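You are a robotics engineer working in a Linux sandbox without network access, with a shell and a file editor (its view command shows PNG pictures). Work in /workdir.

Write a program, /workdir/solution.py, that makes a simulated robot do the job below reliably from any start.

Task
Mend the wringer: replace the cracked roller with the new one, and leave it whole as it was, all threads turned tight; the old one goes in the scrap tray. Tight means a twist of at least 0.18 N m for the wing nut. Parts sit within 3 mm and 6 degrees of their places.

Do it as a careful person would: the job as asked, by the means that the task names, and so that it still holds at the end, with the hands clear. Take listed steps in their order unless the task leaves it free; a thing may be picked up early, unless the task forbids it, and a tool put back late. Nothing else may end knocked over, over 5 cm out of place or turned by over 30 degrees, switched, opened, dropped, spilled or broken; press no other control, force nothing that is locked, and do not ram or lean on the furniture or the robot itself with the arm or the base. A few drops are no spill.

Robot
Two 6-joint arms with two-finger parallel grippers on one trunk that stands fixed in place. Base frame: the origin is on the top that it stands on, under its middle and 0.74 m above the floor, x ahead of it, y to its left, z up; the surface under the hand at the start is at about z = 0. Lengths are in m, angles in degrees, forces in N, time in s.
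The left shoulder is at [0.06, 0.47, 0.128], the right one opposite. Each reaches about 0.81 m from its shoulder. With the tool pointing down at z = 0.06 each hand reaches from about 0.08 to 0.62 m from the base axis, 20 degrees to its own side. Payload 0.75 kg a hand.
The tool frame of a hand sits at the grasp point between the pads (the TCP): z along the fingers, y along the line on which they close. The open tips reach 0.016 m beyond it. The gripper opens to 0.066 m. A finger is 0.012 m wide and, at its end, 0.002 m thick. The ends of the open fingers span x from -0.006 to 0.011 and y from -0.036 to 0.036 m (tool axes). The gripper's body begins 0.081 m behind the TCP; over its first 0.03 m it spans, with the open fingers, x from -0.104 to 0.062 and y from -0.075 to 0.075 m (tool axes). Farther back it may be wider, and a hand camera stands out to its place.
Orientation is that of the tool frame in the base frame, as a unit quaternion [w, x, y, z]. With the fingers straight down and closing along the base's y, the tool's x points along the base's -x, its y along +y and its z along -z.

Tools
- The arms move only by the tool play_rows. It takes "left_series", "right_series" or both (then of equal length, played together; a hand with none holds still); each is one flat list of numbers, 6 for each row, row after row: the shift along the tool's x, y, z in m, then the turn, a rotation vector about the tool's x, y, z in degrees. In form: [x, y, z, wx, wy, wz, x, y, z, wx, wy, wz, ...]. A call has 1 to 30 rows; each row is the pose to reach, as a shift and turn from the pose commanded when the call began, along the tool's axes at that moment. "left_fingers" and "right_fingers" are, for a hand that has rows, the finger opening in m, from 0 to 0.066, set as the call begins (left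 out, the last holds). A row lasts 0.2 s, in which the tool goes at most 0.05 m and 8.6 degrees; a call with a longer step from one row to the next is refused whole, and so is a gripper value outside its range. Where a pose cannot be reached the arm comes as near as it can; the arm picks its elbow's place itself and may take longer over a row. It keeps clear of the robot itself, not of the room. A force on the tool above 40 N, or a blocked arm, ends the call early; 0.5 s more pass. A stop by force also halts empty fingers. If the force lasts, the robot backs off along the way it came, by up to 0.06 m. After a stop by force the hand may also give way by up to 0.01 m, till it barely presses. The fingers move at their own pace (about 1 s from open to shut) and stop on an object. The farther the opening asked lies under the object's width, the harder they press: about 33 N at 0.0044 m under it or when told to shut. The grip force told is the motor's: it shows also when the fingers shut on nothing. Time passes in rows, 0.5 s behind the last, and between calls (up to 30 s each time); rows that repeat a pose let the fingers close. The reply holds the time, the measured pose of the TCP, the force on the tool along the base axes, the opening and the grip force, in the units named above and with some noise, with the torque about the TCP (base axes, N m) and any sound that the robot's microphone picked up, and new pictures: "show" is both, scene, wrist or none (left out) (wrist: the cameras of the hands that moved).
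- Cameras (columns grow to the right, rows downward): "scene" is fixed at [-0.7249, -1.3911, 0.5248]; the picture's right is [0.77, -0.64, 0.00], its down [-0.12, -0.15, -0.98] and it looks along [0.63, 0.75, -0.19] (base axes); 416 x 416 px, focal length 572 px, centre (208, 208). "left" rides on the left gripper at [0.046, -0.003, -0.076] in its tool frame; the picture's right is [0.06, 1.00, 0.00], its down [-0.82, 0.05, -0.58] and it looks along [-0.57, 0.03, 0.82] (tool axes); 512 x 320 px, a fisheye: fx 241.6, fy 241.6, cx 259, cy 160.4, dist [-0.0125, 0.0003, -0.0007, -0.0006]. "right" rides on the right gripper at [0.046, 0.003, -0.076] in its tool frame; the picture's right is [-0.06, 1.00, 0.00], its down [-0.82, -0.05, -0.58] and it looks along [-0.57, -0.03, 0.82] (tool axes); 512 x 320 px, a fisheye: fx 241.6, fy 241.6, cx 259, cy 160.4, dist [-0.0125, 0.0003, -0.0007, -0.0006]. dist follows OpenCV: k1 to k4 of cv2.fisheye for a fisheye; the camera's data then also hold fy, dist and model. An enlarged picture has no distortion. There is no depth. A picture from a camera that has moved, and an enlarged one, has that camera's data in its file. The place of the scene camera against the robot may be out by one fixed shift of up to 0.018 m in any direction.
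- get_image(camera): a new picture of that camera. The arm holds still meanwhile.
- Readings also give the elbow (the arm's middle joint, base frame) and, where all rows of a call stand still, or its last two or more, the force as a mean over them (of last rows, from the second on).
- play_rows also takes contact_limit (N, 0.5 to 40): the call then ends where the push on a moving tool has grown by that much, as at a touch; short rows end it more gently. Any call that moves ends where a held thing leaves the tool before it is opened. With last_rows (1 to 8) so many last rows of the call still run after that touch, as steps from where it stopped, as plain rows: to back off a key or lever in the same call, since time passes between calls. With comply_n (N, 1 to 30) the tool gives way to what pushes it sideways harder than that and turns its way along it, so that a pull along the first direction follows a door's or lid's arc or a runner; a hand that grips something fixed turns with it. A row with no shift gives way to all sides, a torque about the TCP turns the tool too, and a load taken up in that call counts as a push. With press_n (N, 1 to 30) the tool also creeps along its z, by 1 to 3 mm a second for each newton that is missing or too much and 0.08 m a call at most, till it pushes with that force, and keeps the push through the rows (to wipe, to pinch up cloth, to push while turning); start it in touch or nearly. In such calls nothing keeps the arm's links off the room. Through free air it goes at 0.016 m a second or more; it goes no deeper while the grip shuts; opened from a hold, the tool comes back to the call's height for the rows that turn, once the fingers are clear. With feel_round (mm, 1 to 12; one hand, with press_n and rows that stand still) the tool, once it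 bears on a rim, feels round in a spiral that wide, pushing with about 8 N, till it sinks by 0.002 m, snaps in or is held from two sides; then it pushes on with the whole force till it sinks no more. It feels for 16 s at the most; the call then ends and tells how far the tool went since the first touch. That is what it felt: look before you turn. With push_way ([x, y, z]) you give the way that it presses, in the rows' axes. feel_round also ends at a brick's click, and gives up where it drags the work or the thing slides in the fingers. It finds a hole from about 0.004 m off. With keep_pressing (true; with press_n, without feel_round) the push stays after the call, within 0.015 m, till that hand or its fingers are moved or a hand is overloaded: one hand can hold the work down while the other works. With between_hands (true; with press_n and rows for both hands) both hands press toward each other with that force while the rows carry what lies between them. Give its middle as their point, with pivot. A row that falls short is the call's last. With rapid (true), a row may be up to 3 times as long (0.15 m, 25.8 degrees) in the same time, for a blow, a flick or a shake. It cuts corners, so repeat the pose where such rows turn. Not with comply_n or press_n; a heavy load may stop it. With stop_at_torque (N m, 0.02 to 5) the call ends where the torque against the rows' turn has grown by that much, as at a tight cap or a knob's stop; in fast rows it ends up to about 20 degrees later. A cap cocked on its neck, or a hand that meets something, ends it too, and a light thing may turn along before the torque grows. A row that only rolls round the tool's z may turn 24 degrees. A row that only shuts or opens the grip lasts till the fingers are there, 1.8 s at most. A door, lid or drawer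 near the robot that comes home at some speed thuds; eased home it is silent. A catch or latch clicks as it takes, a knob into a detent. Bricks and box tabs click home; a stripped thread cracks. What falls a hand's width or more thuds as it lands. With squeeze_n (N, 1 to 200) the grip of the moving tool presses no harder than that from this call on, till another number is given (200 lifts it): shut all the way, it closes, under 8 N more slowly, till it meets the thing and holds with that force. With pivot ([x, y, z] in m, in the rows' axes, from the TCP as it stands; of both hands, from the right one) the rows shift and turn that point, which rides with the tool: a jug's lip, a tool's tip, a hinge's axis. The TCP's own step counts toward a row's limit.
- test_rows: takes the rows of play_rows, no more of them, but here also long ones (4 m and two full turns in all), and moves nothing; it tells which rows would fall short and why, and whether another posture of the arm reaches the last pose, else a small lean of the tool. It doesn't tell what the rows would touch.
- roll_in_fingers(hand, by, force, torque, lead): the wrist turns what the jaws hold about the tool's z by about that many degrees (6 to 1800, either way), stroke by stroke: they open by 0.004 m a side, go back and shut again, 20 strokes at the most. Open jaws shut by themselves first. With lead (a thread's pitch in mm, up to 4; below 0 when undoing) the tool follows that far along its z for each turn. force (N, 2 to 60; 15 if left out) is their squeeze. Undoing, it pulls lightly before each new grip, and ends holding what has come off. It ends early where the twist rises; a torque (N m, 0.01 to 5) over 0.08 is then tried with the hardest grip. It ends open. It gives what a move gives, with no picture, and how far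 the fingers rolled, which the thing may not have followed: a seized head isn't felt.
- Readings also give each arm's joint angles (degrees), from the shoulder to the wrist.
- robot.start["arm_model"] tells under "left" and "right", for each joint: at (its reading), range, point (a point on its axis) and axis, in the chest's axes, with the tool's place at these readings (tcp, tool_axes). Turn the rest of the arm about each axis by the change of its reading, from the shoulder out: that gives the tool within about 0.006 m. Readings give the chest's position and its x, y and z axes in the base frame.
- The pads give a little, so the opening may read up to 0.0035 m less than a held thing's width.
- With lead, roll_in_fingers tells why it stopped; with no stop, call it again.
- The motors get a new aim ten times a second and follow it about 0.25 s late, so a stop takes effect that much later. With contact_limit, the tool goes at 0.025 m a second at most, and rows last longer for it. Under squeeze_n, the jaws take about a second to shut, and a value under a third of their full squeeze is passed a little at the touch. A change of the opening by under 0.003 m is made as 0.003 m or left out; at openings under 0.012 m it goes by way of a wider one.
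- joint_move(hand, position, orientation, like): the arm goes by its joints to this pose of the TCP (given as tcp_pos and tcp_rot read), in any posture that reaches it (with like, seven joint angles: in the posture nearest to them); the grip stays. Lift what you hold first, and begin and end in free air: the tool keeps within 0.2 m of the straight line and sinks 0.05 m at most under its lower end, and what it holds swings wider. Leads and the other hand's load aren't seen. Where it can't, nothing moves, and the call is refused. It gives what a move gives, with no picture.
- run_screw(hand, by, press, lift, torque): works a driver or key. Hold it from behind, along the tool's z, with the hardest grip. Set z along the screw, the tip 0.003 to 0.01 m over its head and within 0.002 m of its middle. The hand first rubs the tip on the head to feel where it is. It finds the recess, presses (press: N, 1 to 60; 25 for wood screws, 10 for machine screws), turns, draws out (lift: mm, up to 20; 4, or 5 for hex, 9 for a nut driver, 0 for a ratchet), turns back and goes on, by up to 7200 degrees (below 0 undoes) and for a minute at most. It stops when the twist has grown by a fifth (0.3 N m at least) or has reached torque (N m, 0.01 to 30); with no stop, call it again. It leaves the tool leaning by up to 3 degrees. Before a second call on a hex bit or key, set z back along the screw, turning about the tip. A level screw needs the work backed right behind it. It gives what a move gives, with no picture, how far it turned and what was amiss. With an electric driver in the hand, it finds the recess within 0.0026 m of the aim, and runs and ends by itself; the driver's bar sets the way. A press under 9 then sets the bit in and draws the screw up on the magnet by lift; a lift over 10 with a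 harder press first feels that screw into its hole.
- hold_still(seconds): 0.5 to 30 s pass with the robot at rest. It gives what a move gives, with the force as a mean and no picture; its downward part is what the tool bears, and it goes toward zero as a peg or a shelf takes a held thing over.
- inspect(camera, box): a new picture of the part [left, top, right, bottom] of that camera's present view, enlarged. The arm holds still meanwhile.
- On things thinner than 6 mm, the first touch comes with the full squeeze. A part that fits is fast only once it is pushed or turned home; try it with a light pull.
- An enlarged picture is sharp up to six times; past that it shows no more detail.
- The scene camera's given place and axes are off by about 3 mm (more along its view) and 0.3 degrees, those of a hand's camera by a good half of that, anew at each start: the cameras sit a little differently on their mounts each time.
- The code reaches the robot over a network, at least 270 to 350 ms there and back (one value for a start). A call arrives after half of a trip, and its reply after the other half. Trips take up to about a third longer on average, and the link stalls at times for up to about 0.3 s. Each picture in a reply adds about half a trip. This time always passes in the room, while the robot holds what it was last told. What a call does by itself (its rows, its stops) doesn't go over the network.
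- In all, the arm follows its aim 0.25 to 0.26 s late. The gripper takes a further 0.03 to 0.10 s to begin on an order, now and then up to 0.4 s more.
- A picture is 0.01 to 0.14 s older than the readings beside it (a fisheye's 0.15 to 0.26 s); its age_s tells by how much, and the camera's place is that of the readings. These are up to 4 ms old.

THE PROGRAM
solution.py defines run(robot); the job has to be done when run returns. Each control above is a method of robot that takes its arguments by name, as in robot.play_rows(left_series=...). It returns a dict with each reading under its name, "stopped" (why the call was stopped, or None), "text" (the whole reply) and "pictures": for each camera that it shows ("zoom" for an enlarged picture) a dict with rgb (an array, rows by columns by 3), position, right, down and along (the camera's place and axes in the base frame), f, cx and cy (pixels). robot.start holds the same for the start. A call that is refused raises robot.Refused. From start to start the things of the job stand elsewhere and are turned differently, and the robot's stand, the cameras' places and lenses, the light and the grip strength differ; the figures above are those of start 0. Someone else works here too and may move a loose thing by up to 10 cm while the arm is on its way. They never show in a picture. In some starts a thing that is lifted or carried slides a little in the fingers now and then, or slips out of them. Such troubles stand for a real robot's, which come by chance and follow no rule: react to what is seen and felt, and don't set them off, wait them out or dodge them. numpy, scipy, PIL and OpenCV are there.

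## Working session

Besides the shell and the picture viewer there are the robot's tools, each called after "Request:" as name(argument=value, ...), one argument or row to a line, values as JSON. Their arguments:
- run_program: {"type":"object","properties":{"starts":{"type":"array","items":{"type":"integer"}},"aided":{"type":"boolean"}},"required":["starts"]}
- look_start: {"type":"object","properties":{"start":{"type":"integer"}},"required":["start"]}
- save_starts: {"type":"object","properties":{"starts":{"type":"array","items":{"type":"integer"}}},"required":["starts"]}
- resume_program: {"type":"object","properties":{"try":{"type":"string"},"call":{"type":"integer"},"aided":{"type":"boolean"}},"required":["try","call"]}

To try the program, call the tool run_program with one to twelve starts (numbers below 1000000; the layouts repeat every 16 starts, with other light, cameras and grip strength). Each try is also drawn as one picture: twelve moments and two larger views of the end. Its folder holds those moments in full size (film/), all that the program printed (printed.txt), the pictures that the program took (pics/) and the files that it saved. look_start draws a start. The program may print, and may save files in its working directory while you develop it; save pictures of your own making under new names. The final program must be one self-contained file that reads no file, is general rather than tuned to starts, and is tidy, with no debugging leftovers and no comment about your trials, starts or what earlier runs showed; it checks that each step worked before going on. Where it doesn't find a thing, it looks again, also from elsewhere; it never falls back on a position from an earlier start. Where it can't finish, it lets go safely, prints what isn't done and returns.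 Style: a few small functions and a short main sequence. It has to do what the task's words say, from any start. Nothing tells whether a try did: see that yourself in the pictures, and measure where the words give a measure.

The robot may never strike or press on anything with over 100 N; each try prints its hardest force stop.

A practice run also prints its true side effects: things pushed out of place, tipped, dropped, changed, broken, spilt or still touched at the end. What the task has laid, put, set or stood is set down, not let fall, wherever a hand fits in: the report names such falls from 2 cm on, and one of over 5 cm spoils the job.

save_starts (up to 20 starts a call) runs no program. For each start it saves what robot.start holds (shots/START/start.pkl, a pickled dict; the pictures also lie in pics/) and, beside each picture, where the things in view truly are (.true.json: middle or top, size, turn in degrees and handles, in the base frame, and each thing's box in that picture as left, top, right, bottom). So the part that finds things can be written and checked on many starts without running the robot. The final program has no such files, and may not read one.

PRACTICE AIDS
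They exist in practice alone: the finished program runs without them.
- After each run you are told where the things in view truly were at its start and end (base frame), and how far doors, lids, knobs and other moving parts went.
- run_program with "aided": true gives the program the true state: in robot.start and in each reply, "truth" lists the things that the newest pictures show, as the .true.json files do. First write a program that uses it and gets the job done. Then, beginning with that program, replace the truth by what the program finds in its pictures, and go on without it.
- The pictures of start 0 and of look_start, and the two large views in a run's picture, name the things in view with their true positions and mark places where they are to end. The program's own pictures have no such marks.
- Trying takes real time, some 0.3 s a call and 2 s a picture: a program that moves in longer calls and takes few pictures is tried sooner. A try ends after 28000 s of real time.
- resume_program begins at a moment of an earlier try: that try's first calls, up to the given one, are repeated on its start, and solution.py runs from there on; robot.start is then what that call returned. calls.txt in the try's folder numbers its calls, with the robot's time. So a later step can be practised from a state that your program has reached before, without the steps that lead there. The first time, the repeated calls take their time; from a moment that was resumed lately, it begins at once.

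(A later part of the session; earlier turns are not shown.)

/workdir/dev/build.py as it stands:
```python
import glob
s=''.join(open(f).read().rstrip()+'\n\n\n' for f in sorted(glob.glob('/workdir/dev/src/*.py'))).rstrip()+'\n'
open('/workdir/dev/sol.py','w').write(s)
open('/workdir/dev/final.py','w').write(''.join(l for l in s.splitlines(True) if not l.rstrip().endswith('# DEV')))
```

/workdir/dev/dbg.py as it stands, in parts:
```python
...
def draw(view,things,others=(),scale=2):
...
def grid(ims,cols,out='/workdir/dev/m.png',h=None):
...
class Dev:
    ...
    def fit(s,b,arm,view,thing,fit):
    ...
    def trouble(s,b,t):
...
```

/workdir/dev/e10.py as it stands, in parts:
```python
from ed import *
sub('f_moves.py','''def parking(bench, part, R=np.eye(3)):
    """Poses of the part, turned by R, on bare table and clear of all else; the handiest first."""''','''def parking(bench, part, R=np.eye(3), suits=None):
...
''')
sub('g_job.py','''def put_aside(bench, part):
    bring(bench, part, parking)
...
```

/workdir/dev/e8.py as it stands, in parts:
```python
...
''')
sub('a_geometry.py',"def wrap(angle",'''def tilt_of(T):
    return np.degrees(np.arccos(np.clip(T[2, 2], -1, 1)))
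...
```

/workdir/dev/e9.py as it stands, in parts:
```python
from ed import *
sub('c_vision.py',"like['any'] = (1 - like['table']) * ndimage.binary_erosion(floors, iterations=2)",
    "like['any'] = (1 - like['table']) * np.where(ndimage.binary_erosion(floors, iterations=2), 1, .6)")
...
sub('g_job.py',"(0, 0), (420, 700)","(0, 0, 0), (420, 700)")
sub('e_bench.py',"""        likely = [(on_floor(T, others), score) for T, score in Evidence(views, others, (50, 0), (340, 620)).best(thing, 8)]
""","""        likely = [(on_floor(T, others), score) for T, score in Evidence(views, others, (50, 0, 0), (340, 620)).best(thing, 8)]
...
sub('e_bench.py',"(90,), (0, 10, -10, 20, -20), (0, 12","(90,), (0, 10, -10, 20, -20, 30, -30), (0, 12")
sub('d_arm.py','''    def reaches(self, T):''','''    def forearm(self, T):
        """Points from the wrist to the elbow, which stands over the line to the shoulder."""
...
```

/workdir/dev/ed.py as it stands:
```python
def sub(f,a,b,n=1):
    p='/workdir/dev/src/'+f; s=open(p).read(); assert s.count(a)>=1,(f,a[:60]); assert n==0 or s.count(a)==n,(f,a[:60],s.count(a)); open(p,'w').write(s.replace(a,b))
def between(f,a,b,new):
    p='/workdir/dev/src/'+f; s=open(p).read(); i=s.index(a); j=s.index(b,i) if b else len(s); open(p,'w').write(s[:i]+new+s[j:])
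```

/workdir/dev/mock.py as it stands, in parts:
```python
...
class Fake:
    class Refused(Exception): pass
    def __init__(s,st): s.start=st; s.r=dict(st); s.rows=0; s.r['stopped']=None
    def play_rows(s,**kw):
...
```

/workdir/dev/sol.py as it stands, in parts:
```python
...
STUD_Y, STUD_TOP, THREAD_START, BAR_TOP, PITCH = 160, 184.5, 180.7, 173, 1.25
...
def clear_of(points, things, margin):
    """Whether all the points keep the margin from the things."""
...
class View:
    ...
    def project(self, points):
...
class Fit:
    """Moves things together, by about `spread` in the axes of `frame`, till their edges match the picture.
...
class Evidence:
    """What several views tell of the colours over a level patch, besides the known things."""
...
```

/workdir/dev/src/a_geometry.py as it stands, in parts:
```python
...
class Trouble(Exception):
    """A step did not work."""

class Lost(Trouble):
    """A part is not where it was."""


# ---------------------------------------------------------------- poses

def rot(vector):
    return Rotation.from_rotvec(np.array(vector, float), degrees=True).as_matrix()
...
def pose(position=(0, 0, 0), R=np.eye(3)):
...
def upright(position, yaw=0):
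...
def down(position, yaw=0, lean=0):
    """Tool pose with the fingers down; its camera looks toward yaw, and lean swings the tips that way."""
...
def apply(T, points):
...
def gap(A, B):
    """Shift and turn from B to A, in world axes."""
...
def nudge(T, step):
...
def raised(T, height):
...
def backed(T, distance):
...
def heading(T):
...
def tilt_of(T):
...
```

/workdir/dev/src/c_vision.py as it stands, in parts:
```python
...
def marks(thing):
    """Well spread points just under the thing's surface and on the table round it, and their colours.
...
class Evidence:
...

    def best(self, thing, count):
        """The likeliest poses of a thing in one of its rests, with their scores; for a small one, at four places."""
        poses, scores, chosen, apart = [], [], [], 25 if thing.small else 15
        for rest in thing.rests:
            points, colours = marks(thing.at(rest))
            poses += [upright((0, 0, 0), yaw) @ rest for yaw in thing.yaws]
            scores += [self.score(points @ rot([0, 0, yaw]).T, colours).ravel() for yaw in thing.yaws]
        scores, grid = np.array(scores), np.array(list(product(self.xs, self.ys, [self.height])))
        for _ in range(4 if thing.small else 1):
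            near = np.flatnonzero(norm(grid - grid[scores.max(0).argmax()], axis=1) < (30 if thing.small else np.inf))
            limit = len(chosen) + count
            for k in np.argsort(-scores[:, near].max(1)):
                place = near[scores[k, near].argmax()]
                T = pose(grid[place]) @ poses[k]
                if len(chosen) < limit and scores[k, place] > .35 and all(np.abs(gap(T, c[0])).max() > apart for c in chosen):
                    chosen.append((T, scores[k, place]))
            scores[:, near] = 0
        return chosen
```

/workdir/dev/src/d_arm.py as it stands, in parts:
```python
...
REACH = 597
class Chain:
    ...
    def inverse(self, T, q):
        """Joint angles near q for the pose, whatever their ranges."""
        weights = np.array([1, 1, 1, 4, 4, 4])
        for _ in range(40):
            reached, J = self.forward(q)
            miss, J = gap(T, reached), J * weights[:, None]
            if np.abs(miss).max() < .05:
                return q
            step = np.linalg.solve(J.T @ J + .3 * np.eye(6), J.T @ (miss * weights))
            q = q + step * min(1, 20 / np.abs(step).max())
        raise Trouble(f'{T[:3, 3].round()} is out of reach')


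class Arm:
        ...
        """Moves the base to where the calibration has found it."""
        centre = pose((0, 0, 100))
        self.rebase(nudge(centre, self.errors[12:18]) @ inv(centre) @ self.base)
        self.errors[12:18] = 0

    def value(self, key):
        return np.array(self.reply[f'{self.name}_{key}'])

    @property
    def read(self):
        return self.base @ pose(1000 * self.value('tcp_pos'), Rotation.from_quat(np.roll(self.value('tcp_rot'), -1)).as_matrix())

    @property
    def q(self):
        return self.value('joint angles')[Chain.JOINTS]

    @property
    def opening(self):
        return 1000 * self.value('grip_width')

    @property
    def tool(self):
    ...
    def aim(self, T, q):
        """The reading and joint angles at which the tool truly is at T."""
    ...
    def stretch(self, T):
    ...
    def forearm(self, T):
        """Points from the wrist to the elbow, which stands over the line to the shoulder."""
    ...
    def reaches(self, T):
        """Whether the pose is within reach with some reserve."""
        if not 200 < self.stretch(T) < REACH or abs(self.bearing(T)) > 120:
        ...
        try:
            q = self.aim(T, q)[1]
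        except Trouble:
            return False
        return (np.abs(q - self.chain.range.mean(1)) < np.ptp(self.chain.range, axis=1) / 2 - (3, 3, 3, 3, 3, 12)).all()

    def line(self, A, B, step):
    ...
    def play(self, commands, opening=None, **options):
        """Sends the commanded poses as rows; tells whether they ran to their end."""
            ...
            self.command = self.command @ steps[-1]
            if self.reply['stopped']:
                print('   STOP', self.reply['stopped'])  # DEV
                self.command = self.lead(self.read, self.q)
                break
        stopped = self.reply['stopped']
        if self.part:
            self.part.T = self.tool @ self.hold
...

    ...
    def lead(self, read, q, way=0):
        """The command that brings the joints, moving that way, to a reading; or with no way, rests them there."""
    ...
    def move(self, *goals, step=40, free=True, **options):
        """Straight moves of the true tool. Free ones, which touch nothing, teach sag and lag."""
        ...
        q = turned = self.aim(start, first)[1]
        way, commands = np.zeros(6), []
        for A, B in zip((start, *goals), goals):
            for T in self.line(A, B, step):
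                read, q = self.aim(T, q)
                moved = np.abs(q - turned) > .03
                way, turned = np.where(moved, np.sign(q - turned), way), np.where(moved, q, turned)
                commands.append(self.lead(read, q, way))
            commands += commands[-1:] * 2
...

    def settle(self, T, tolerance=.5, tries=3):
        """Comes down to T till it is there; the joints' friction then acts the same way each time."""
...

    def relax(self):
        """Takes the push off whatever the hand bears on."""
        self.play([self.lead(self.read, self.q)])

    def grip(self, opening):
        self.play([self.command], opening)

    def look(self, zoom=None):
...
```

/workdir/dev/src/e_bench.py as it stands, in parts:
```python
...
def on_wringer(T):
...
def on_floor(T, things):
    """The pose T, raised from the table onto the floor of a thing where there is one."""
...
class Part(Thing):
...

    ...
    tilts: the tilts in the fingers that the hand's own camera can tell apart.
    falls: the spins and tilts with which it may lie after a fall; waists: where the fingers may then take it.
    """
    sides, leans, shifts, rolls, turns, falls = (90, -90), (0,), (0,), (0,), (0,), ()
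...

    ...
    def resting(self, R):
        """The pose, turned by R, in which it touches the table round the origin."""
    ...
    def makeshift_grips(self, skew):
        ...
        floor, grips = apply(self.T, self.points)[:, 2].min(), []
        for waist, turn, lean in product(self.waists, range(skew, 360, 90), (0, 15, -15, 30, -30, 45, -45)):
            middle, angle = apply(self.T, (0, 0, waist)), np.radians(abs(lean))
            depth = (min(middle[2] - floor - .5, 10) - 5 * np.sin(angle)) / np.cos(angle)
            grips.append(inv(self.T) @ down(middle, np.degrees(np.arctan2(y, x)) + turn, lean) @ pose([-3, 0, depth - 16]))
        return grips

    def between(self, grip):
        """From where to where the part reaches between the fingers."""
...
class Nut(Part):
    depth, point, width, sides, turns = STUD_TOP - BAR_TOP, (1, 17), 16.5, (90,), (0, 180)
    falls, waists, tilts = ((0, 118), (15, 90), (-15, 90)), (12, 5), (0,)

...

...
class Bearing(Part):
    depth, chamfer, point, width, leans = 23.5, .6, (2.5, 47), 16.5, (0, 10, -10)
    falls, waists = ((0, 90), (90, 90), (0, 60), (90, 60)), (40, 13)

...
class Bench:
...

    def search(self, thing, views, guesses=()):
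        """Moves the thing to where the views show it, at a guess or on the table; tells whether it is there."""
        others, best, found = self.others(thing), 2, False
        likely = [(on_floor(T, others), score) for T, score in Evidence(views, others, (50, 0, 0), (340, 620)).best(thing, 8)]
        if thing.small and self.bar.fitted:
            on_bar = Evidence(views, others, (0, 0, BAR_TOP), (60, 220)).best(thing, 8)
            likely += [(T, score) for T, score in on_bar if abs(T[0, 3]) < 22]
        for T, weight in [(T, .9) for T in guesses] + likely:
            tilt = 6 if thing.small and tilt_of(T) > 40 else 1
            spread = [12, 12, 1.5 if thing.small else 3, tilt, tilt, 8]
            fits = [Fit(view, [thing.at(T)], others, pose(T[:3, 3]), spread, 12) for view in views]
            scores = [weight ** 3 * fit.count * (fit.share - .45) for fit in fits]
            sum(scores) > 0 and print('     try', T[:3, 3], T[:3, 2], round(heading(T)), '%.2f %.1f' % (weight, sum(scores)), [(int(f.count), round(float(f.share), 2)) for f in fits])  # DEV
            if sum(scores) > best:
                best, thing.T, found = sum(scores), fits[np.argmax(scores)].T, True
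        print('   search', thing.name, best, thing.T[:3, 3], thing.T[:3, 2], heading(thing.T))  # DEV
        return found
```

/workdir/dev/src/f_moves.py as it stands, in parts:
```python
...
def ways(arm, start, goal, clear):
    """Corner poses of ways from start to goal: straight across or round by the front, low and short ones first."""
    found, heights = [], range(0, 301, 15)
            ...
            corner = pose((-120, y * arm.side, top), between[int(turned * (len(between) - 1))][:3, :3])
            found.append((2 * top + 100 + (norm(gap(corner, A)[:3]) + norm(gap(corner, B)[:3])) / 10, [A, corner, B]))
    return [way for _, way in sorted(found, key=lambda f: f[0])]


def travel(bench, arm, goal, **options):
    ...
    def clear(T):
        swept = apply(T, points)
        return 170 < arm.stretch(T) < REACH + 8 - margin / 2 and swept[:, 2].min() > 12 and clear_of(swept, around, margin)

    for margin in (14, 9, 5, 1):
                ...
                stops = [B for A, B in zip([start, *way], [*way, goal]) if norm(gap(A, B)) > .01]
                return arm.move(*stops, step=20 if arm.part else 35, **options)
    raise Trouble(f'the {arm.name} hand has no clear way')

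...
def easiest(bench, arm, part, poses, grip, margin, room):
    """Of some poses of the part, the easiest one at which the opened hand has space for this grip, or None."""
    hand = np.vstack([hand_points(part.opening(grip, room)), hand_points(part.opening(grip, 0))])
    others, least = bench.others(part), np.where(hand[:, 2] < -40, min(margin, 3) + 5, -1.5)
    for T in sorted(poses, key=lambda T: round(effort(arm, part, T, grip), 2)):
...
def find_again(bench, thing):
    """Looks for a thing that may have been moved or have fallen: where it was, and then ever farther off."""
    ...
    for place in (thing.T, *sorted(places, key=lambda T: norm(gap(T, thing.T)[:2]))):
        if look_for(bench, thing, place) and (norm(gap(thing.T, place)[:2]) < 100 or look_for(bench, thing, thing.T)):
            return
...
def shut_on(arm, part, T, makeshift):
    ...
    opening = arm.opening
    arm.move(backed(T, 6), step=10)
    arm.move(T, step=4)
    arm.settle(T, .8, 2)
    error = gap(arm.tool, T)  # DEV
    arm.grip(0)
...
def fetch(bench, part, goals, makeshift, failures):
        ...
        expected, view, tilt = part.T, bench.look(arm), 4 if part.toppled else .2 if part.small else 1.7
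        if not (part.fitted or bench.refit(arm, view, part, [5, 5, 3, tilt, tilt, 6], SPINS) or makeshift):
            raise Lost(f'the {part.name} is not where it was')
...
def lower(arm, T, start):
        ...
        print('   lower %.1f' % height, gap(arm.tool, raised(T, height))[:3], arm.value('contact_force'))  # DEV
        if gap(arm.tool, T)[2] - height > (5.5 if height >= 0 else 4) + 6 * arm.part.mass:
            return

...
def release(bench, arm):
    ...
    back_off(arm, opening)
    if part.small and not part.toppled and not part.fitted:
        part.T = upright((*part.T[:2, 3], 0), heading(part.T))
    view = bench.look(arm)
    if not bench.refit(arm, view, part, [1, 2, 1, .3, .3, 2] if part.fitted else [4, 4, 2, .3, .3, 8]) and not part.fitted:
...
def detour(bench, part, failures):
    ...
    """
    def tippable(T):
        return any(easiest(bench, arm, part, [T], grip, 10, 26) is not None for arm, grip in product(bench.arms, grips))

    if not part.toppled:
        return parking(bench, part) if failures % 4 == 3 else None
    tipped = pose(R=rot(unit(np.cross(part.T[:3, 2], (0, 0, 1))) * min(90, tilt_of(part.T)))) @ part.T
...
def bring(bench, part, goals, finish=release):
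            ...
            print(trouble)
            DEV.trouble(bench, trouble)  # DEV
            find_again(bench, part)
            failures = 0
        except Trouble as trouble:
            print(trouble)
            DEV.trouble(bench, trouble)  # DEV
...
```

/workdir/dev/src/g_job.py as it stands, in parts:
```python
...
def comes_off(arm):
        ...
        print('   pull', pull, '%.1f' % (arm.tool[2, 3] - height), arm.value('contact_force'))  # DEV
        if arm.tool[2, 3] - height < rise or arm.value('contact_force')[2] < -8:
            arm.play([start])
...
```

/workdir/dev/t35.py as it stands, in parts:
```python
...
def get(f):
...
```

View /workdir/dev/m.png

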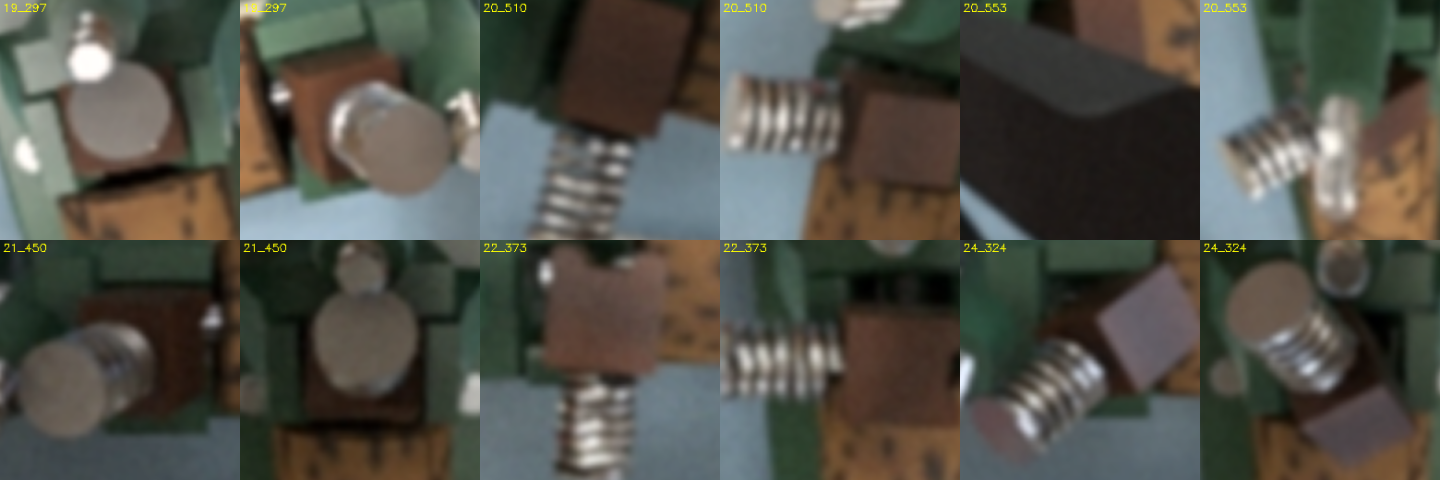

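```bash
cd /workdir/dev; cat > e11.py <<'E'
from ed import *
sub('a_geometry.py','''class Lost(Trouble):
    """A part is not where it was."""
''','''class Lost(Trouble):
    """A part is not where it was."""


class Unreachable(Trouble):
    """The joints cannot follow a way, so it was not begun."""
''')
sub('d_arm.py',"""        raise Trouble(f'{T[:3, 3].round()} is out of reach')
""",'''        raise Unreachable(f'{T[:3, 3].round()} is out of reach')

    def reserve(self, q):
        """How far each joint is from the end of its range."""
        return np.minimum(q - self.range[:, 0], self.range[:, 1] - q)
''')
sub('d_arm.py',"""            q = self.aim(T, q)[1]
        except Trouble:
            return False
        return (np.abs(q - self.chain.range.mean(1)) < np.ptp(self.chain.range, axis=1) / 2 - (3, 3, 3, 3, 3, 12)).all()
""","""            return (self.chain.reserve(self.aim(T, q)[1]) > (3, 3, 3, 3, 4, 12)).all()
        except Unreachable:
            return False
""")
sub('d_arm.py',"""            if self.reply['stopped']:
                print('   STOP', self.reply['stopped'])  # DEV
                self.command = self.lead(self.read, self.q)
                break
        stopped = self.reply['stopped']
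""","""            stopped = self.reply['stopped'] or 'out of reach' in self.reply['text']
            if stopped:
                print('   STOP', self.reply['stopped'] or self.reply['text'].split('out of reach')[1][:150])  # DEV
                self.command = self.lead(self.read, self.q)
                break
""")
sub('d_arm.py',"""        way, commands = np.zeros(6), []
""","""        way, commands, least = np.zeros(6), [], np.minimum(self.chain.reserve(first), 1) - .5
""")
sub('d_arm.py',"""                read, q = self.aim(T, q)
                moved =""","""                read, q = self.aim(T, q)
                if (self.chain.reserve(q) < least).any():
                    raise Unreachable(f'the {self.name} arm cannot follow the way to {B[:3, 3].round()}')
                moved =""")
sub('d_arm.py','''    def relax(self):
        """Takes the push off whatever the hand bears on."""
        self.play([self.lead(self.read, self.q)])
''','''    def relax(self):
        """Takes the push off whatever the hand bears on."""
        self.play([self.lead(self.read, self.q)])
        for _ in range(3):
            if self.push > 6:
                self.play([raised(self.command, 1.2)])
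''')
sub('d_arm.py','''    @property
    def tool(self):''','''    @property
    def push(self):
        return self.value('contact_force')[2]

    @property
    def tool(self):''')
sub('g_job.py',"arm.value('contact_force')[2] < -8","arm.push < -8")
# parts
sub('e_bench.py',"""    falls: the spins and tilts with which it may lie after a fall; waists: where the fingers may then take it.
""","""    falls: the spins and tilts with which it may lie after a fall; waists: the heights and sides to take it by then.
""")
sub('e_bench.py',"""        for waist, turn, lean in product(self.waists, range(skew, 360, 90), (0, 15, -15, 30, -30, 45, -45)):
            middle, angle = apply(self.T, (0, 0, waist)), np.radians(abs(lean))
""","""        for (waist, side), turn, lean in product(self.waists, (0, 180), (0, 15, -15, 30, -30, 45, -45)):
            middle, angle = apply(self.T, (0, 0, waist)), np.radians(abs(lean))
            yaw = np.degrees(np.arctan2(y, x)) + side + turn + skew
""")
sub('e_bench.py',"down(middle, np.degrees(np.arctan2(y, x)) + turn, lean)","down(middle, yaw, lean)")
sub('e_bench.py',"((0, 118), (15, 90), (-15, 90)), (12, 5), (0,)","((0, 118), (15, 90), (-15, 90)), ((13, 0), (5, 90)), (0,)")
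sub('e_bench.py',"((0, 90), (90, 90), (0, 60), (90, 60)), (40, 13)","((0, 90), (90, 90), (0, 55), (90, 55), (90, 22)), ((40, 0), (13, 0))")
between('e_bench.py',"    def search(","",'''    def search(self, thing, views, guesses=()):
        """Moves the thing to where the views show it; tells whether they do.

        It may be at a guess or on the table, and a small one also on top of the wringer.
        """
        others, best, found = self.others(thing), 2, False
        likely = [(on_floor(T, others), score) for T, score in Evidence(views, others, (50, 0, 0), (340, 620)).best(thing, 8)]
        if thing.small:
            on_top = Evidence(views, others, (0, 0, BAR_TOP if self.bar.fitted else 116), (70, 220)).best(thing, 12)
            likely += [(T, score + .15) for T, score in on_top if abs(T[0, 3]) < 40]
        for T, weight in [(T, .9) for T in guesses] + likely:
            askew = thing.small and tilt_of(T) > 10
            spread = [12, 12, 1.5 if thing.small else 3, 1, 1, 8] if not askew else [12, 12, 1.5 + 4 * on_wringer(T), 7, 7, 8]
            fits = [Fit(view, [thing.at(T)], others, pose(T[:3, 3]), spread, 12) for view in views]
            scores = [weight ** 3 * fit.count * (fit.share - .45) for fit in fits]
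            sum(scores) > 0 and print('     try', T[:3, 3], T[:3, 2], round(heading(T)), '%.2f %.1f' % (weight, sum(scores)), [(int(f.count), round(float(f.share), 2)) for f in fits])  # DEV
            T = fits[np.argmax(scores)].T
            if sum(scores) > best and clear_of(apply(T, [thing.solids[0].middle]), others, -3):
                best, thing.T, found = sum(scores), T, True
        print('   search', thing.name, best, thing.T[:3, 3], thing.T[:3, 2], heading(thing.T))  # DEV
        return found
''')
# moves
sub('f_moves.py',"""        return 170 < arm.stretch(T) < REACH + 8 - margin / 2 and swept[:, 2].min() > 12 and clear_of(swept, around, margin)
""","""        return (170 < arm.stretch(T) < REACH + 8 - margin / 2 and swept[:, 2].min() > 12
                and clear_of(swept, around, margin) and clear_of(arm.forearm(T), around, 30))
""")
sub('f_moves.py',"""                return arm.move(*stops, step=20 if arm.part else 35, **options)
""","""                with suppress(Unreachable):
                    return arm.move(*stops, step=20 if arm.part else 35, **options)
""")
sub('f_moves.py',"""            found.append((2 * top + 100 + (norm(gap(corner, A)[:3]) + norm(gap(corner, B)[:3])) / 10, [A, corner, B]))
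""","""            found.append((2 * top + 100 + (norm(gap(corner, A)[:3]) + norm(gap(corner, B)[:3])) / 10, [A, corner, B]))
        if min(tilt_of(A), tilt_of(B)) < 155:
            found.append((2 * top + 300, [A, *(down((*T[:2, 3], top), heading(T)) for T in (A, B)), B]))
""")
sub('f_moves.py','"""Corner poses of ways from start to goal: straight across or round by the front, low and short ones first."""',
    '"""Corner poses of ways from start to goal, low and short ones first: across, round by the front, or plumb."""')
sub('f_moves.py',"min(margin, 3) + 5, -1.5)","min(margin, 3) + 5, -6)")
sub('f_moves.py',"""    arm.move(backed(T, 6), step=10)
    arm.move(T, step=4)
    arm.settle(T, .8, 2)
""","""    arm.move(raised(backed(T, 4), 5), raised(T, 4), step=8)
    arm.settle(raised(T, 4), .8, 2)
    arm.move(T, step=2, free=False)
    if arm.push > 6:
        arm.relax()
""")
sub('f_moves.py',"""SPINS) or makeshift):""","""SPINS) or failures > 1):""")
sub('f_moves.py',"""        if gap(arm.tool, T)[2] - height > (5.5 if height >= 0 else 4) + 6 * arm.part.mass:
""","""        if gap(arm.tool, T)[2] - height > (5.5 if height >= 0 else 4) + 6 * arm.part.mass or arm.push > 11:
""")
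sub('f_moves.py',"""    if part.small and not part.toppled and not part.fitted:
        part.T = upright((*part.T[:2, 3], 0), heading(part.T))
""","""    if part.small and not part.fitted:
        R = part.T[:3, :3] if part.toppled else rot([0, 0, heading(part.T)])
        part.T = pose((*part.T[:2, 3], part.resting(R)[2, 3]), R)
""")
sub('f_moves.py',"""    def tippable(T):
        return any(easiest(bench, arm, part, [T], grip, 10, 26) is not None for arm, grip in product(bench.arms, grips))
""","""    def tippable(T):
        near = [nudge(T, np.array([d, d, 0, 0, 0, d])) for d in (0, 12, -12)]
        return any(all(easiest(bench, arm, part, [T], grip, 16, 26) is not None for T in near)
                   for arm, grip in product(bench.arms, grips))
""")
sub('f_moves.py',"norm(gap(thing.T, place)[:2]) < 100","norm(gap(thing.T, place)[:2]) < 50")
sub('f_moves.py',"""            DEV.trouble(bench, trouble)  # DEV
            find_again(bench, part)
            failures = 0
""","""            DEV.trouble(bench, trouble)  # DEV
            believed = part.T
            find_again(bench, part)
            failures = failures + 1 if np.abs(gap(part.T, believed)).max() < 8 else 0
""")
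E
python3 e11.py; python3 build.py; sed -i "s/s.r\['stopped'\]=None$/s.r['stopped']=None; s.r['text']=''/" mock.py
cat > t42.py <<'E'
"""search only, on saved cases"""
from t35 import *
ims=[]; files=sorted(glob.glob('cases/'+sys.argv[1]+'*'))[int(sys.argv[2])::int(sys.argv[3])]
for f in files:
    b,p,V,at,T=get(f); out=io.StringIO(); p.T=upright((*at[:2],0)); t0=time.time()
    if 'bearing' in p.name and b.bar.fitted: print('bar fitted?')
    with contextlib.redirect_stdout(out): ok=b.search(p,V,(p.T,*p.perches))
    c=apply(p.T,(p.points.min(0)+p.points.max(0))/2); good=T is not None and ok and norm(c-T[0])<7 and abs(tilt_of(p.T)-T[2])<12
    print('ok ' if good else 'BAD',f[6:-4].replace('start',''),p.name.split()[-1],'true',T and (T[0].round().astype(int).tolist(),T[2]),'' if good else (ok,c.round().astype(int).tolist()),'%.0f'%tilt_of(p.T),'s%.0f'%float(out.getvalue().splitlines()[-1].split(p.name)[1].split()[0]),'%.0fs'%(time.time()-t0),flush=True)
E
(python3 t42.py 0 0 2 > /tmp/a.txt 2>&1 &); python3 t42.py 0 1 2 > /tmp/b.txt 2>&1; sleep 10; cat /tmp/a.txt /tmp/b.txt | sort
```

```text
BAD 024_17_312 bearing true ([-1140, 347, -728], 90) (False, [-221, 299, 26]) 0 s2 9s
BAD 024_32_151 nut true ([-65, 272, 16], 90) (True, [-62, 274, 9]) 89 s11 7s
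BAD 024_42_340 bearing true ([-143, -96, 25], 52) (True, [-159, -95, 29]) 15 s9 7s
BAD 025_17_142 nut true ([-161, 379, 9], 90) (False, [-80, 239, 11]) 0 s2 6s
BAD 025_17_283 nut true ([-206, 17, 9], 90) (True, [-207, 15, 11]) 0 s4 6s
BAD 025_20_510 bearing true ([8, -129, 137], 53) (True, [9, -129, 129]) 90 s15 9s
BAD 025_21_395 bearing true ([-271, 187, 12], 90) (False, [-201, 204, 26]) 0 s2 8s
BAD 025_22_373 bearing true ([13, -125, 136], 83) (True, [16, -125, 129]) 87 s27 9s
BAD 025_24_146 nut true ([-112, 166, 11], 0) (False, [-2, 216, 11]) 0 s2 6s
BAD 025_25_397 bearing true ([-4, -411, 10], 90) (True, [5, -406, 28]) 20 s9 5s
BAD 025_31_250 nut true ([-207, -119, 11], 0) (False, [-60, -196, 11]) 0 s2 6s
ok  021_23_323 bearing true ([172, -248, 10], 90)  91 s29 8s
ok  021_25_250 nut true ([-56, -301, 13], 90)  91 s17 7s
ok  021_30_548 nut true ([-21, 407, 7], 118)  119 s29 8s
ok  024_18_306 bearing true ([0, 131, 130], 0)  0 s18 10s
ok  024_19_150 nut true ([-113, 250, 7], 118)  116 s18 8s
ok  024_24_153 nut true ([-1, 413, 7], 118)  118 s21 7s
ok  024_30_149 nut true ([-10, 201, 11], 0)  0 s25 7s
ok  024_36_148 nut true ([-32, 341, 7], 118)  116 s29 7s
ok  024_38_258 nut true ([-110, -196, 11], 0)  0 s39 7s
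ok  024_42_157 nut true ([-179, 258, 11], 0)  0 s36 7s
ok  024_44_314 bearing true ([-228, 351, 12], 90)  88 s10 8s
ok  024_47_152 nut true ([-188, 102, 7], 118)  117 s9 7s
ok  025_16_267 nut true ([-51, -300, 13], 90)  90 s3 5s
ok  025_16_366 bearing true ([0, 131, 130], 0)  0 s22 8s
ok  025_16_408 bearing true ([65, -427, 26], 0)  0 s34 7s
ok  025_17_310 nut true ([-235, -186, 7], 118)  116 s34 6s
ok  025_17_522 bearing true ([0, -131, 130], 0)  0 s15 9s
ok  025_19_153 nut true ([-200, 263, 11], 0)  0 s35 6s
ok  025_19_257 nut true ([-121, -157, 11], 0)  0 s40 7s
ok  025_19_297 bearing true ([1, 138, 145], 20)  19 s12 8s
ok  025_20_144 nut true ([-19, 189, 9], 90)  91 s21 7s
ok  025_20_248 nut true ([-119, -211, 7], 118)  119 s19 7s
ok  025_20_413 bearing true ([-52, 374, 12], 90)  89 s36 7s
ok  025_20_553 bearing true ([8, -129, 137], 53)  53 s4 9s
ok  025_21_259 nut true ([-112, -182, 7], 118)  120 s27 7s
ok  025_21_450 bearing true ([0, -137, 145], 23)  24 s14 9s
ok  025_22_152 nut true ([-160, 285, 11], 0)  0 s39 7s
ok  025_22_265 nut true ([-169, 26, 9], 90)  90 s8 7s
ok  025_24_257 nut true ([-119, -201, 11], 0)  0 s39 7s
ok  025_24_324 bearing true ([4, -134, 140], 49)  47 s19 9s
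ok  025_25_146 nut true ([-150, 287, 11], 0)  0 s41 6s
ok  025_25_247 nut true ([-11, -302, 15], 0)  0 s20 6s
ok  025_25_307 bearing true ([-136, 241, 10], 90)  90 s18 8s
ok  025_25_383 bearing true ([-16, -399, 10], 90)  90 s3 6s
ok  025_26_153 nut true ([-153, 245, 9], 90)  87 s29 7s
ok  025_26_329 nut true ([-160, -165, 9], 90)  89 s24 7s
ok  025_30_149 nut true ([72, 217, 7], 118)  117 s25 6s
ok  025_31_141 nut true ([-118, 84, 11], 0)  0 s28 7s
```

```bash
cd /workdir/dev; cat > t43.py <<'E'
from t35 import *
ims=[]
for f in sys.argv[1:]:
    b,p,V,at,T=get('cases/'+f.replace('_','_start',1)+'.pkl'); out=io.StringIO(); p.T=upright((*at[:2],0))
    with contextlib.redirect_stdout(out): ok=b.search(p,V,(p.T,*p.perches))
    print(f,T,at.round()); L=[l for l in out.getvalue().splitlines() if 'try' in l]; L.sort(key=lambda l:-float(l.split('[(')[0].split()[-1])); print('\n'.join(re.sub(' +',' ',l)[:140] for l in L[:4]))
    print('  cands',[(t[0][:2,3].round().astype(int).tolist(),round(tilt_of(t[0])),round(float(t[1]),2)) for t in Evidence(V, b.others(p), (50, 0,0), (340, 620)).best(p, 8)[:8]])
    for v in V:
        u=(v.project(T[0])*4).astype(int); im=np.pad(draw(v,[p],b.others(p),4),((800,800),(800,800),(0,0))); im=im[u[1]+650:u[1]+950,u[0]+650:u[0]+950].copy(); cv2.putText(im,f,(3,12),0,.4,(0,255,255)); ims.append(im)
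grid(ims,6,h=250)
E
rm -f m.png; python3 t43.py 025_25_397 024_42_340 025_20_510 025_25_383 025_16_267 025_17_283
```

```text
025_25_397 (array([  -4., -411.,   10.]), -154.0, 90) [  -9. -413.   46.]
 try [ 14.7 -404.84 3.75] [-0.35 -0.13 0.93] 110 0.90 8.6 [(61, 0.61), (55, 0.49)]
 try [ 17.03 -403.13 8.19] [-0.74 -0.35 0.57] 115 0.88 6.6 [(69, 0.51), (67, 0.54)]
 try [ 6. -408. 0.] [0. 0. 1.] 25 0.92 1.8 [(51, 0.43), (46, 0.52)]
  cands [([6, -408], 0, 0.92), ([6, -408], 0, 0.91), ([15, -405], 22, 0.9), ([9, -401], 22, 0.89), ([6, -408], 0, 0.89), ([19, -396], 55, 0.88), ([6, -408], 0, 0.88), ([17, -403], 55, 0.88)]
024_42_340 (array([-143.,  -96.,   25.]), -101.0, 52) [-198. -104.   59.]
 try [-157.19 -86.78 3.75] [-0.03 -0.37 0.93] 175 0.84 8.6 [(54, 0.5), (56, 0.66)]
 try [-158. -86.75 3.75] [ 0. -0.37 0.93] 0 0.84 2.1 [(48, 0.38), (53, 0.58)]
 try [ 29.66 -41.14 125.83] [-0.63 0.53 0.57] -40 0.78 0.3 [(54, 0.46), (0, 0.0)]
  cands [([-153, -88], 22, 0.86), ([-154, -87], 22, 0.84), ([-157, -87], 22, 0.84), ([-158, -92], 0, 0.84), ([-158, -87], 22, 0.84), ([-158, -92], 0, 0.83), ([-158, -92], 0, 0.81), ([-158, -92], 0, 0.81)]
025_20_510 (array([   8., -129.,  137.]), -90.0, 53) [ -70. -138.  189.]
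 try [ -15.9 -130.27 128. ] [1. 0.09 0. ] 5 0.88 15.3 [(61, 0.74), (51, 0.55)]
 try [ -14.44 -128. 125.83] [0.82 0. 0.57] 0 0.84 14.3 [(68, 0.6), (69, 0.65)]
 try [ -11.9 -130.27 126. ] [1. 0.09 0. ] 50 0.85 13.2 [(63, 0.59), (58, 0.67)]
 try [ -15. -128. 124.19] [0.82 0. 0.57] 90 0.81 11.1 [(76, 0.59), (74, 0.58)]
  cands [([87, -94], 22, 0.78), ([85, -89], 22, 0.77), ([80, -87], 22, 0.75), ([97, -91], 55, 0.74), ([97, -87], 55, 0.73), ([82, -91], 22, 0.72), ([87, -99], 22, 0.72), ([77, -88], 22, 0.72)]
025_25_383 (array([ -16., -399.,   10.]), 175.0, 90) [  37. -436.   59.]
 try [ 7.11 -406.73 12. ] [-0.97 0.26 0. ] -15 0.82 2.7 [(20, 0.55), (58, 0.5)]
 try [ 6.43 -404.89 10. ] [-0.94 0.34 0. ] 25 0.83 1.5 [(15, 0.35), (51, 0.53)]
  cands [([-2, -404], 0, 0.83), ([6, -405], 90, 0.83), ([0, -395], 22, 0.83), ([6, -402], 55, 0.82), ([1, -393], 22, 0.82), ([7, -407], 90, 0.82), ([3, -401], 22, 0.81), ([-2, -404], 0, 0.81)]
025_16_267 (array([ -51., -300.,   13.]), -28.0, 90) [ -20. -421.   79.]
 try [ -44.5 -286.47 10.44] [-0.5 -0.87 0. ] 60 0.71 3.4 [(0, 0.0), (34, 0.74)]
 try [ -45.33 -289.33 14.19] [-0.51 -0.72 -0.47] 55 0.69 3.3 [(0, 0.0), (33, 0.76)]
 try [ -43.69 -286.99 10.54] [-0.57 -0.82 0. ] 55 0.69 0.3 [(0, 0.0), (29, 0.48)]
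  cands [([-44, -286], 90, 0.71), ([-44, -287], 90, 0.69), ([-45, -289], 118, 0.69), ([-72, -298], 90, 0.66), ([-84, -297], 90, 0.65), ([-74, -295], 118, 0.65), ([-42, -304], 0, 0.64), ([-74, -292], 0, 0.63)]
025_17_283 (array([-206.,   17.,    9.]), -136.0, 90) [ -69. -167.  190.]
 try [-205.99 15.94 0. ] [0. 0. 1.] -80 0.82 3.6 [(0, 0.0), (30, 0.67)]
 try [-203.89 8.13 12.64] [-0.23 0.85 -0.47] -75 0.84 3.1 [(0, 0.0), (24, 0.67)]
 try [-192.47 14.5 8.99] [-0.87 0.5 0. ] -30 0.87 3.0 [(0, 0.0), (23, 0.65)]
 try [-204.09 5.17 8.89] [-0.17 0.98 0. ] -80 0.87 2.7 [(0, 0.0), (24, 0.62)]
  cands [([27, -231], 118, 0.87), ([25, -230], 90, 0.86), ([29, -238], 90, 0.85), ([23, -226], 90, 0.84), ([34, -228], 0, 0.84), ([29, -235], 118, 0.83), ([43, -247], 90, 0.82), ([27, -228], 90, 0.82)]
```

View /workdir/dev/m.png

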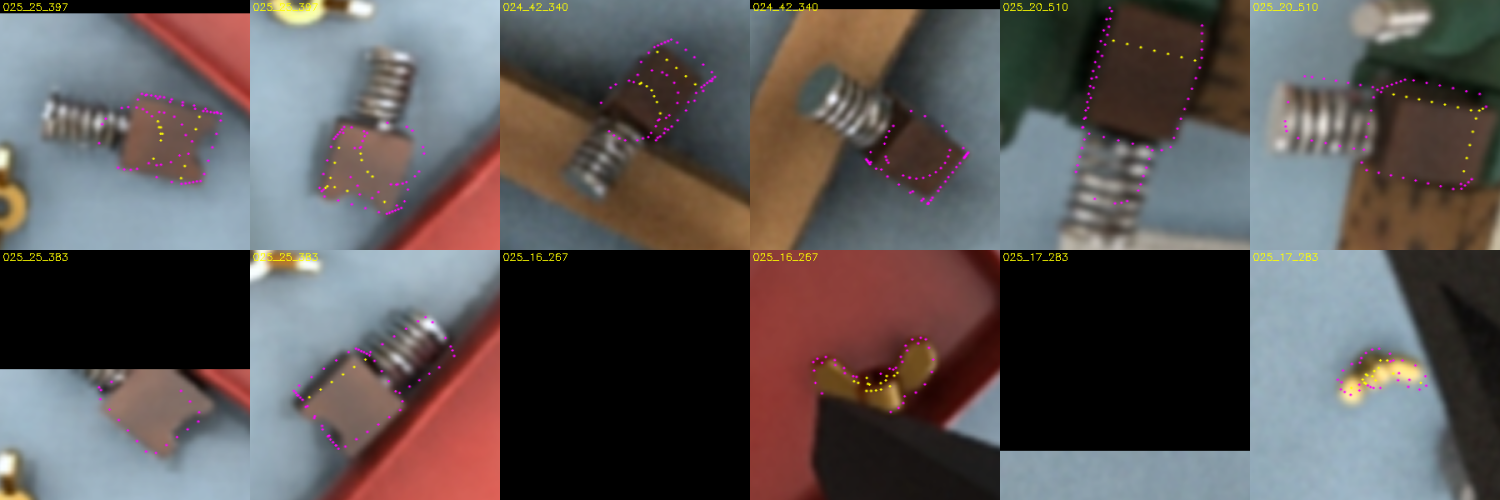

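```bash
cd /workdir/dev; cat > e12.py <<'E'
from ed import *
between('c_vision.py',"    def best(self","",'''    def best(self, thing, count):
        """The likeliest poses of a thing in each of its rests, with their scores; for a small one, at three places."""
        scores = np.array([[self.score(points @ rot([0, 0, yaw]).T, colours).ravel() for yaw in thing.yaws]
                           for points, colours in (marks(thing.at(rest)) for rest in thing.rests)])
        grid, least, found = np.array(list(product(self.xs, self.ys, [self.height]))), max(.35, scores.max() - .25), []
        for _ in range(3 if thing.small else 1):
            near = norm(grid - grid[scores.max((0, 1)).argmax()], axis=1) < (30 if thing.small else np.inf)
            for rest, rows in zip(thing.rests, scores[..., near]):
                chosen = []
                for k in np.argsort(-rows.max(1)):
                    T, score = upright(grid[near][rows[k].argmax()], thing.yaws[k]) @ rest, rows[k].max()
                    if len(chosen) < count and score > least and all(np.abs(gap(T, c[0])).max() > 16 for c in chosen):
                        chosen.append((T, score))
                found += chosen
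            scores[..., near] = 0
        return found
''')
sub('e_bench.py',"""        others, best, found = self.others(thing), 2, False
        likely = [(on_floor(T, others), score) for T, score in Evidence(views, others, (50, 0, 0), (340, 620)).best(thing, 8)]
""","""        others, count, best, found = self.others(thing), 2 if thing.small else 8, 2, False
        on_table = Evidence(views, others, (50, 0, 0), (340, 620)).best(thing, count)
        likely = [(on_floor(T, others), score) for T, score in on_table]
""")
sub('e_bench.py',"(70, 220)).best(thing, 12)","(70, 220)).best(thing, count)")
E
python3 e12.py; python3 build.py; (python3 t42.py 0 0 2 > /tmp/a.txt 2>&1 &); python3 t42.py 0 1 2 > /tmp/b.txt 2>&1; sleep 20; cat /tmp/a.txt /tmp/b.txt | sort | awk '/^ok/{n++; s=s" "$(NF-1); next} {print} END{print n, s}'
```

```text
BAD 024_17_312 bearing true ([-1140, 347, -728], 90) (False, [-221, 299, 26]) 0 s2 9s
BAD 024_32_151 nut true ([-65, 272, 16], 90) (True, [-63, 275, 9]) 89 s12 5s
BAD 025_17_142 nut true ([-161, 379, 9], 90) (False, [-80, 239, 11]) 0 s2 6s
BAD 025_17_283 nut true ([-206, 17, 9], 90) (True, [-207, 15, 11]) 0 s4 6s
BAD 025_20_510 bearing true ([8, -129, 137], 53) (True, [9, -129, 129]) 90 s15 10s
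BAD 025_20_553 bearing true ([8, -129, 137], 53) (False, [-9, -230, 26]) 0 s2 12s
BAD 025_21_395 bearing true ([-271, 187, 12], 90) (False, [-201, 204, 26]) 0 s2 10s
BAD 025_22_373 bearing true ([13, -125, 136], 83) (True, [16, -125, 129]) 87 s27 10s
BAD 025_24_146 nut true ([-112, 166, 11], 0) (False, [-2, 216, 11]) 0 s2 6s
BAD 025_31_250 nut true ([-207, -119, 11], 0) (False, [-60, -196, 11]) 0 s2 6s
39  s29 s17 s29 s18 s18 s21 s25 s29 s39 s36 s13 s10 s10 s3 s22 s34 s34 s15 s35 s40 s6 s19 s19 s36 s27 s14 s39 s7 s39 s19 s41 s20 s18 s7 s24 s29 s24 s25 s28
```

```bash
cd /workdir && cat solution.py && wc -l dev/src/*.py && ls dev | head -100
```

```text
import sys; sys.path.insert(0,'/workdir/dev')
from dbg import *
import drops
def run(robot):
    drops.install(robot,1,1,['nut','bearing'])
    drive(robot,upto=6)
  104 dev/src/a_geometry.py
  180 dev/src/b_shapes.py
  244 dev/src/c_vision.py
  290 dev/src/d_arm.py
  178 dev/src/e_bench.py
  342 dev/src/f_moves.py
  241 dev/src/g_job.py
 1579 total
__pycache__
build.py
cases
dbg.py
drops.py
e1.py
e10.py
e11.py
e12.py
e2.py
e3.py
e4.py
e5.py
e6.py
e7.py
e8.py
e9.py
ed.py
ev.sh
exp.py
final.py
hand.py
kin.py
lay.py
m.png
m_left.png
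m_right.png
m_scene.png
meas.py
mock.py
model.py
mont.py
mv.py
nutfit.py
old
rec.py
refine.py
show.py
sol.py
src
t1.py
t10.py
t11.py
t12.py
t13.py
t14.py
t15.py
t16.py
t17.py
t18.py
t19.py
t2.py
t20.py
t21.py
t22.py
t23.py
t24.py
t25.py
t26.py
t3.py
t30.py
t31.py
t32.py
t33.py
t34.py
t35.py
t36.py
t37.py
t38.py
t39.py
t4.py
t40.py
t41.py
t42.py
t43.py
t5.py
t6.py
t7.py
t8.py
t9.py
tr.py
truth.py
vis.py
```

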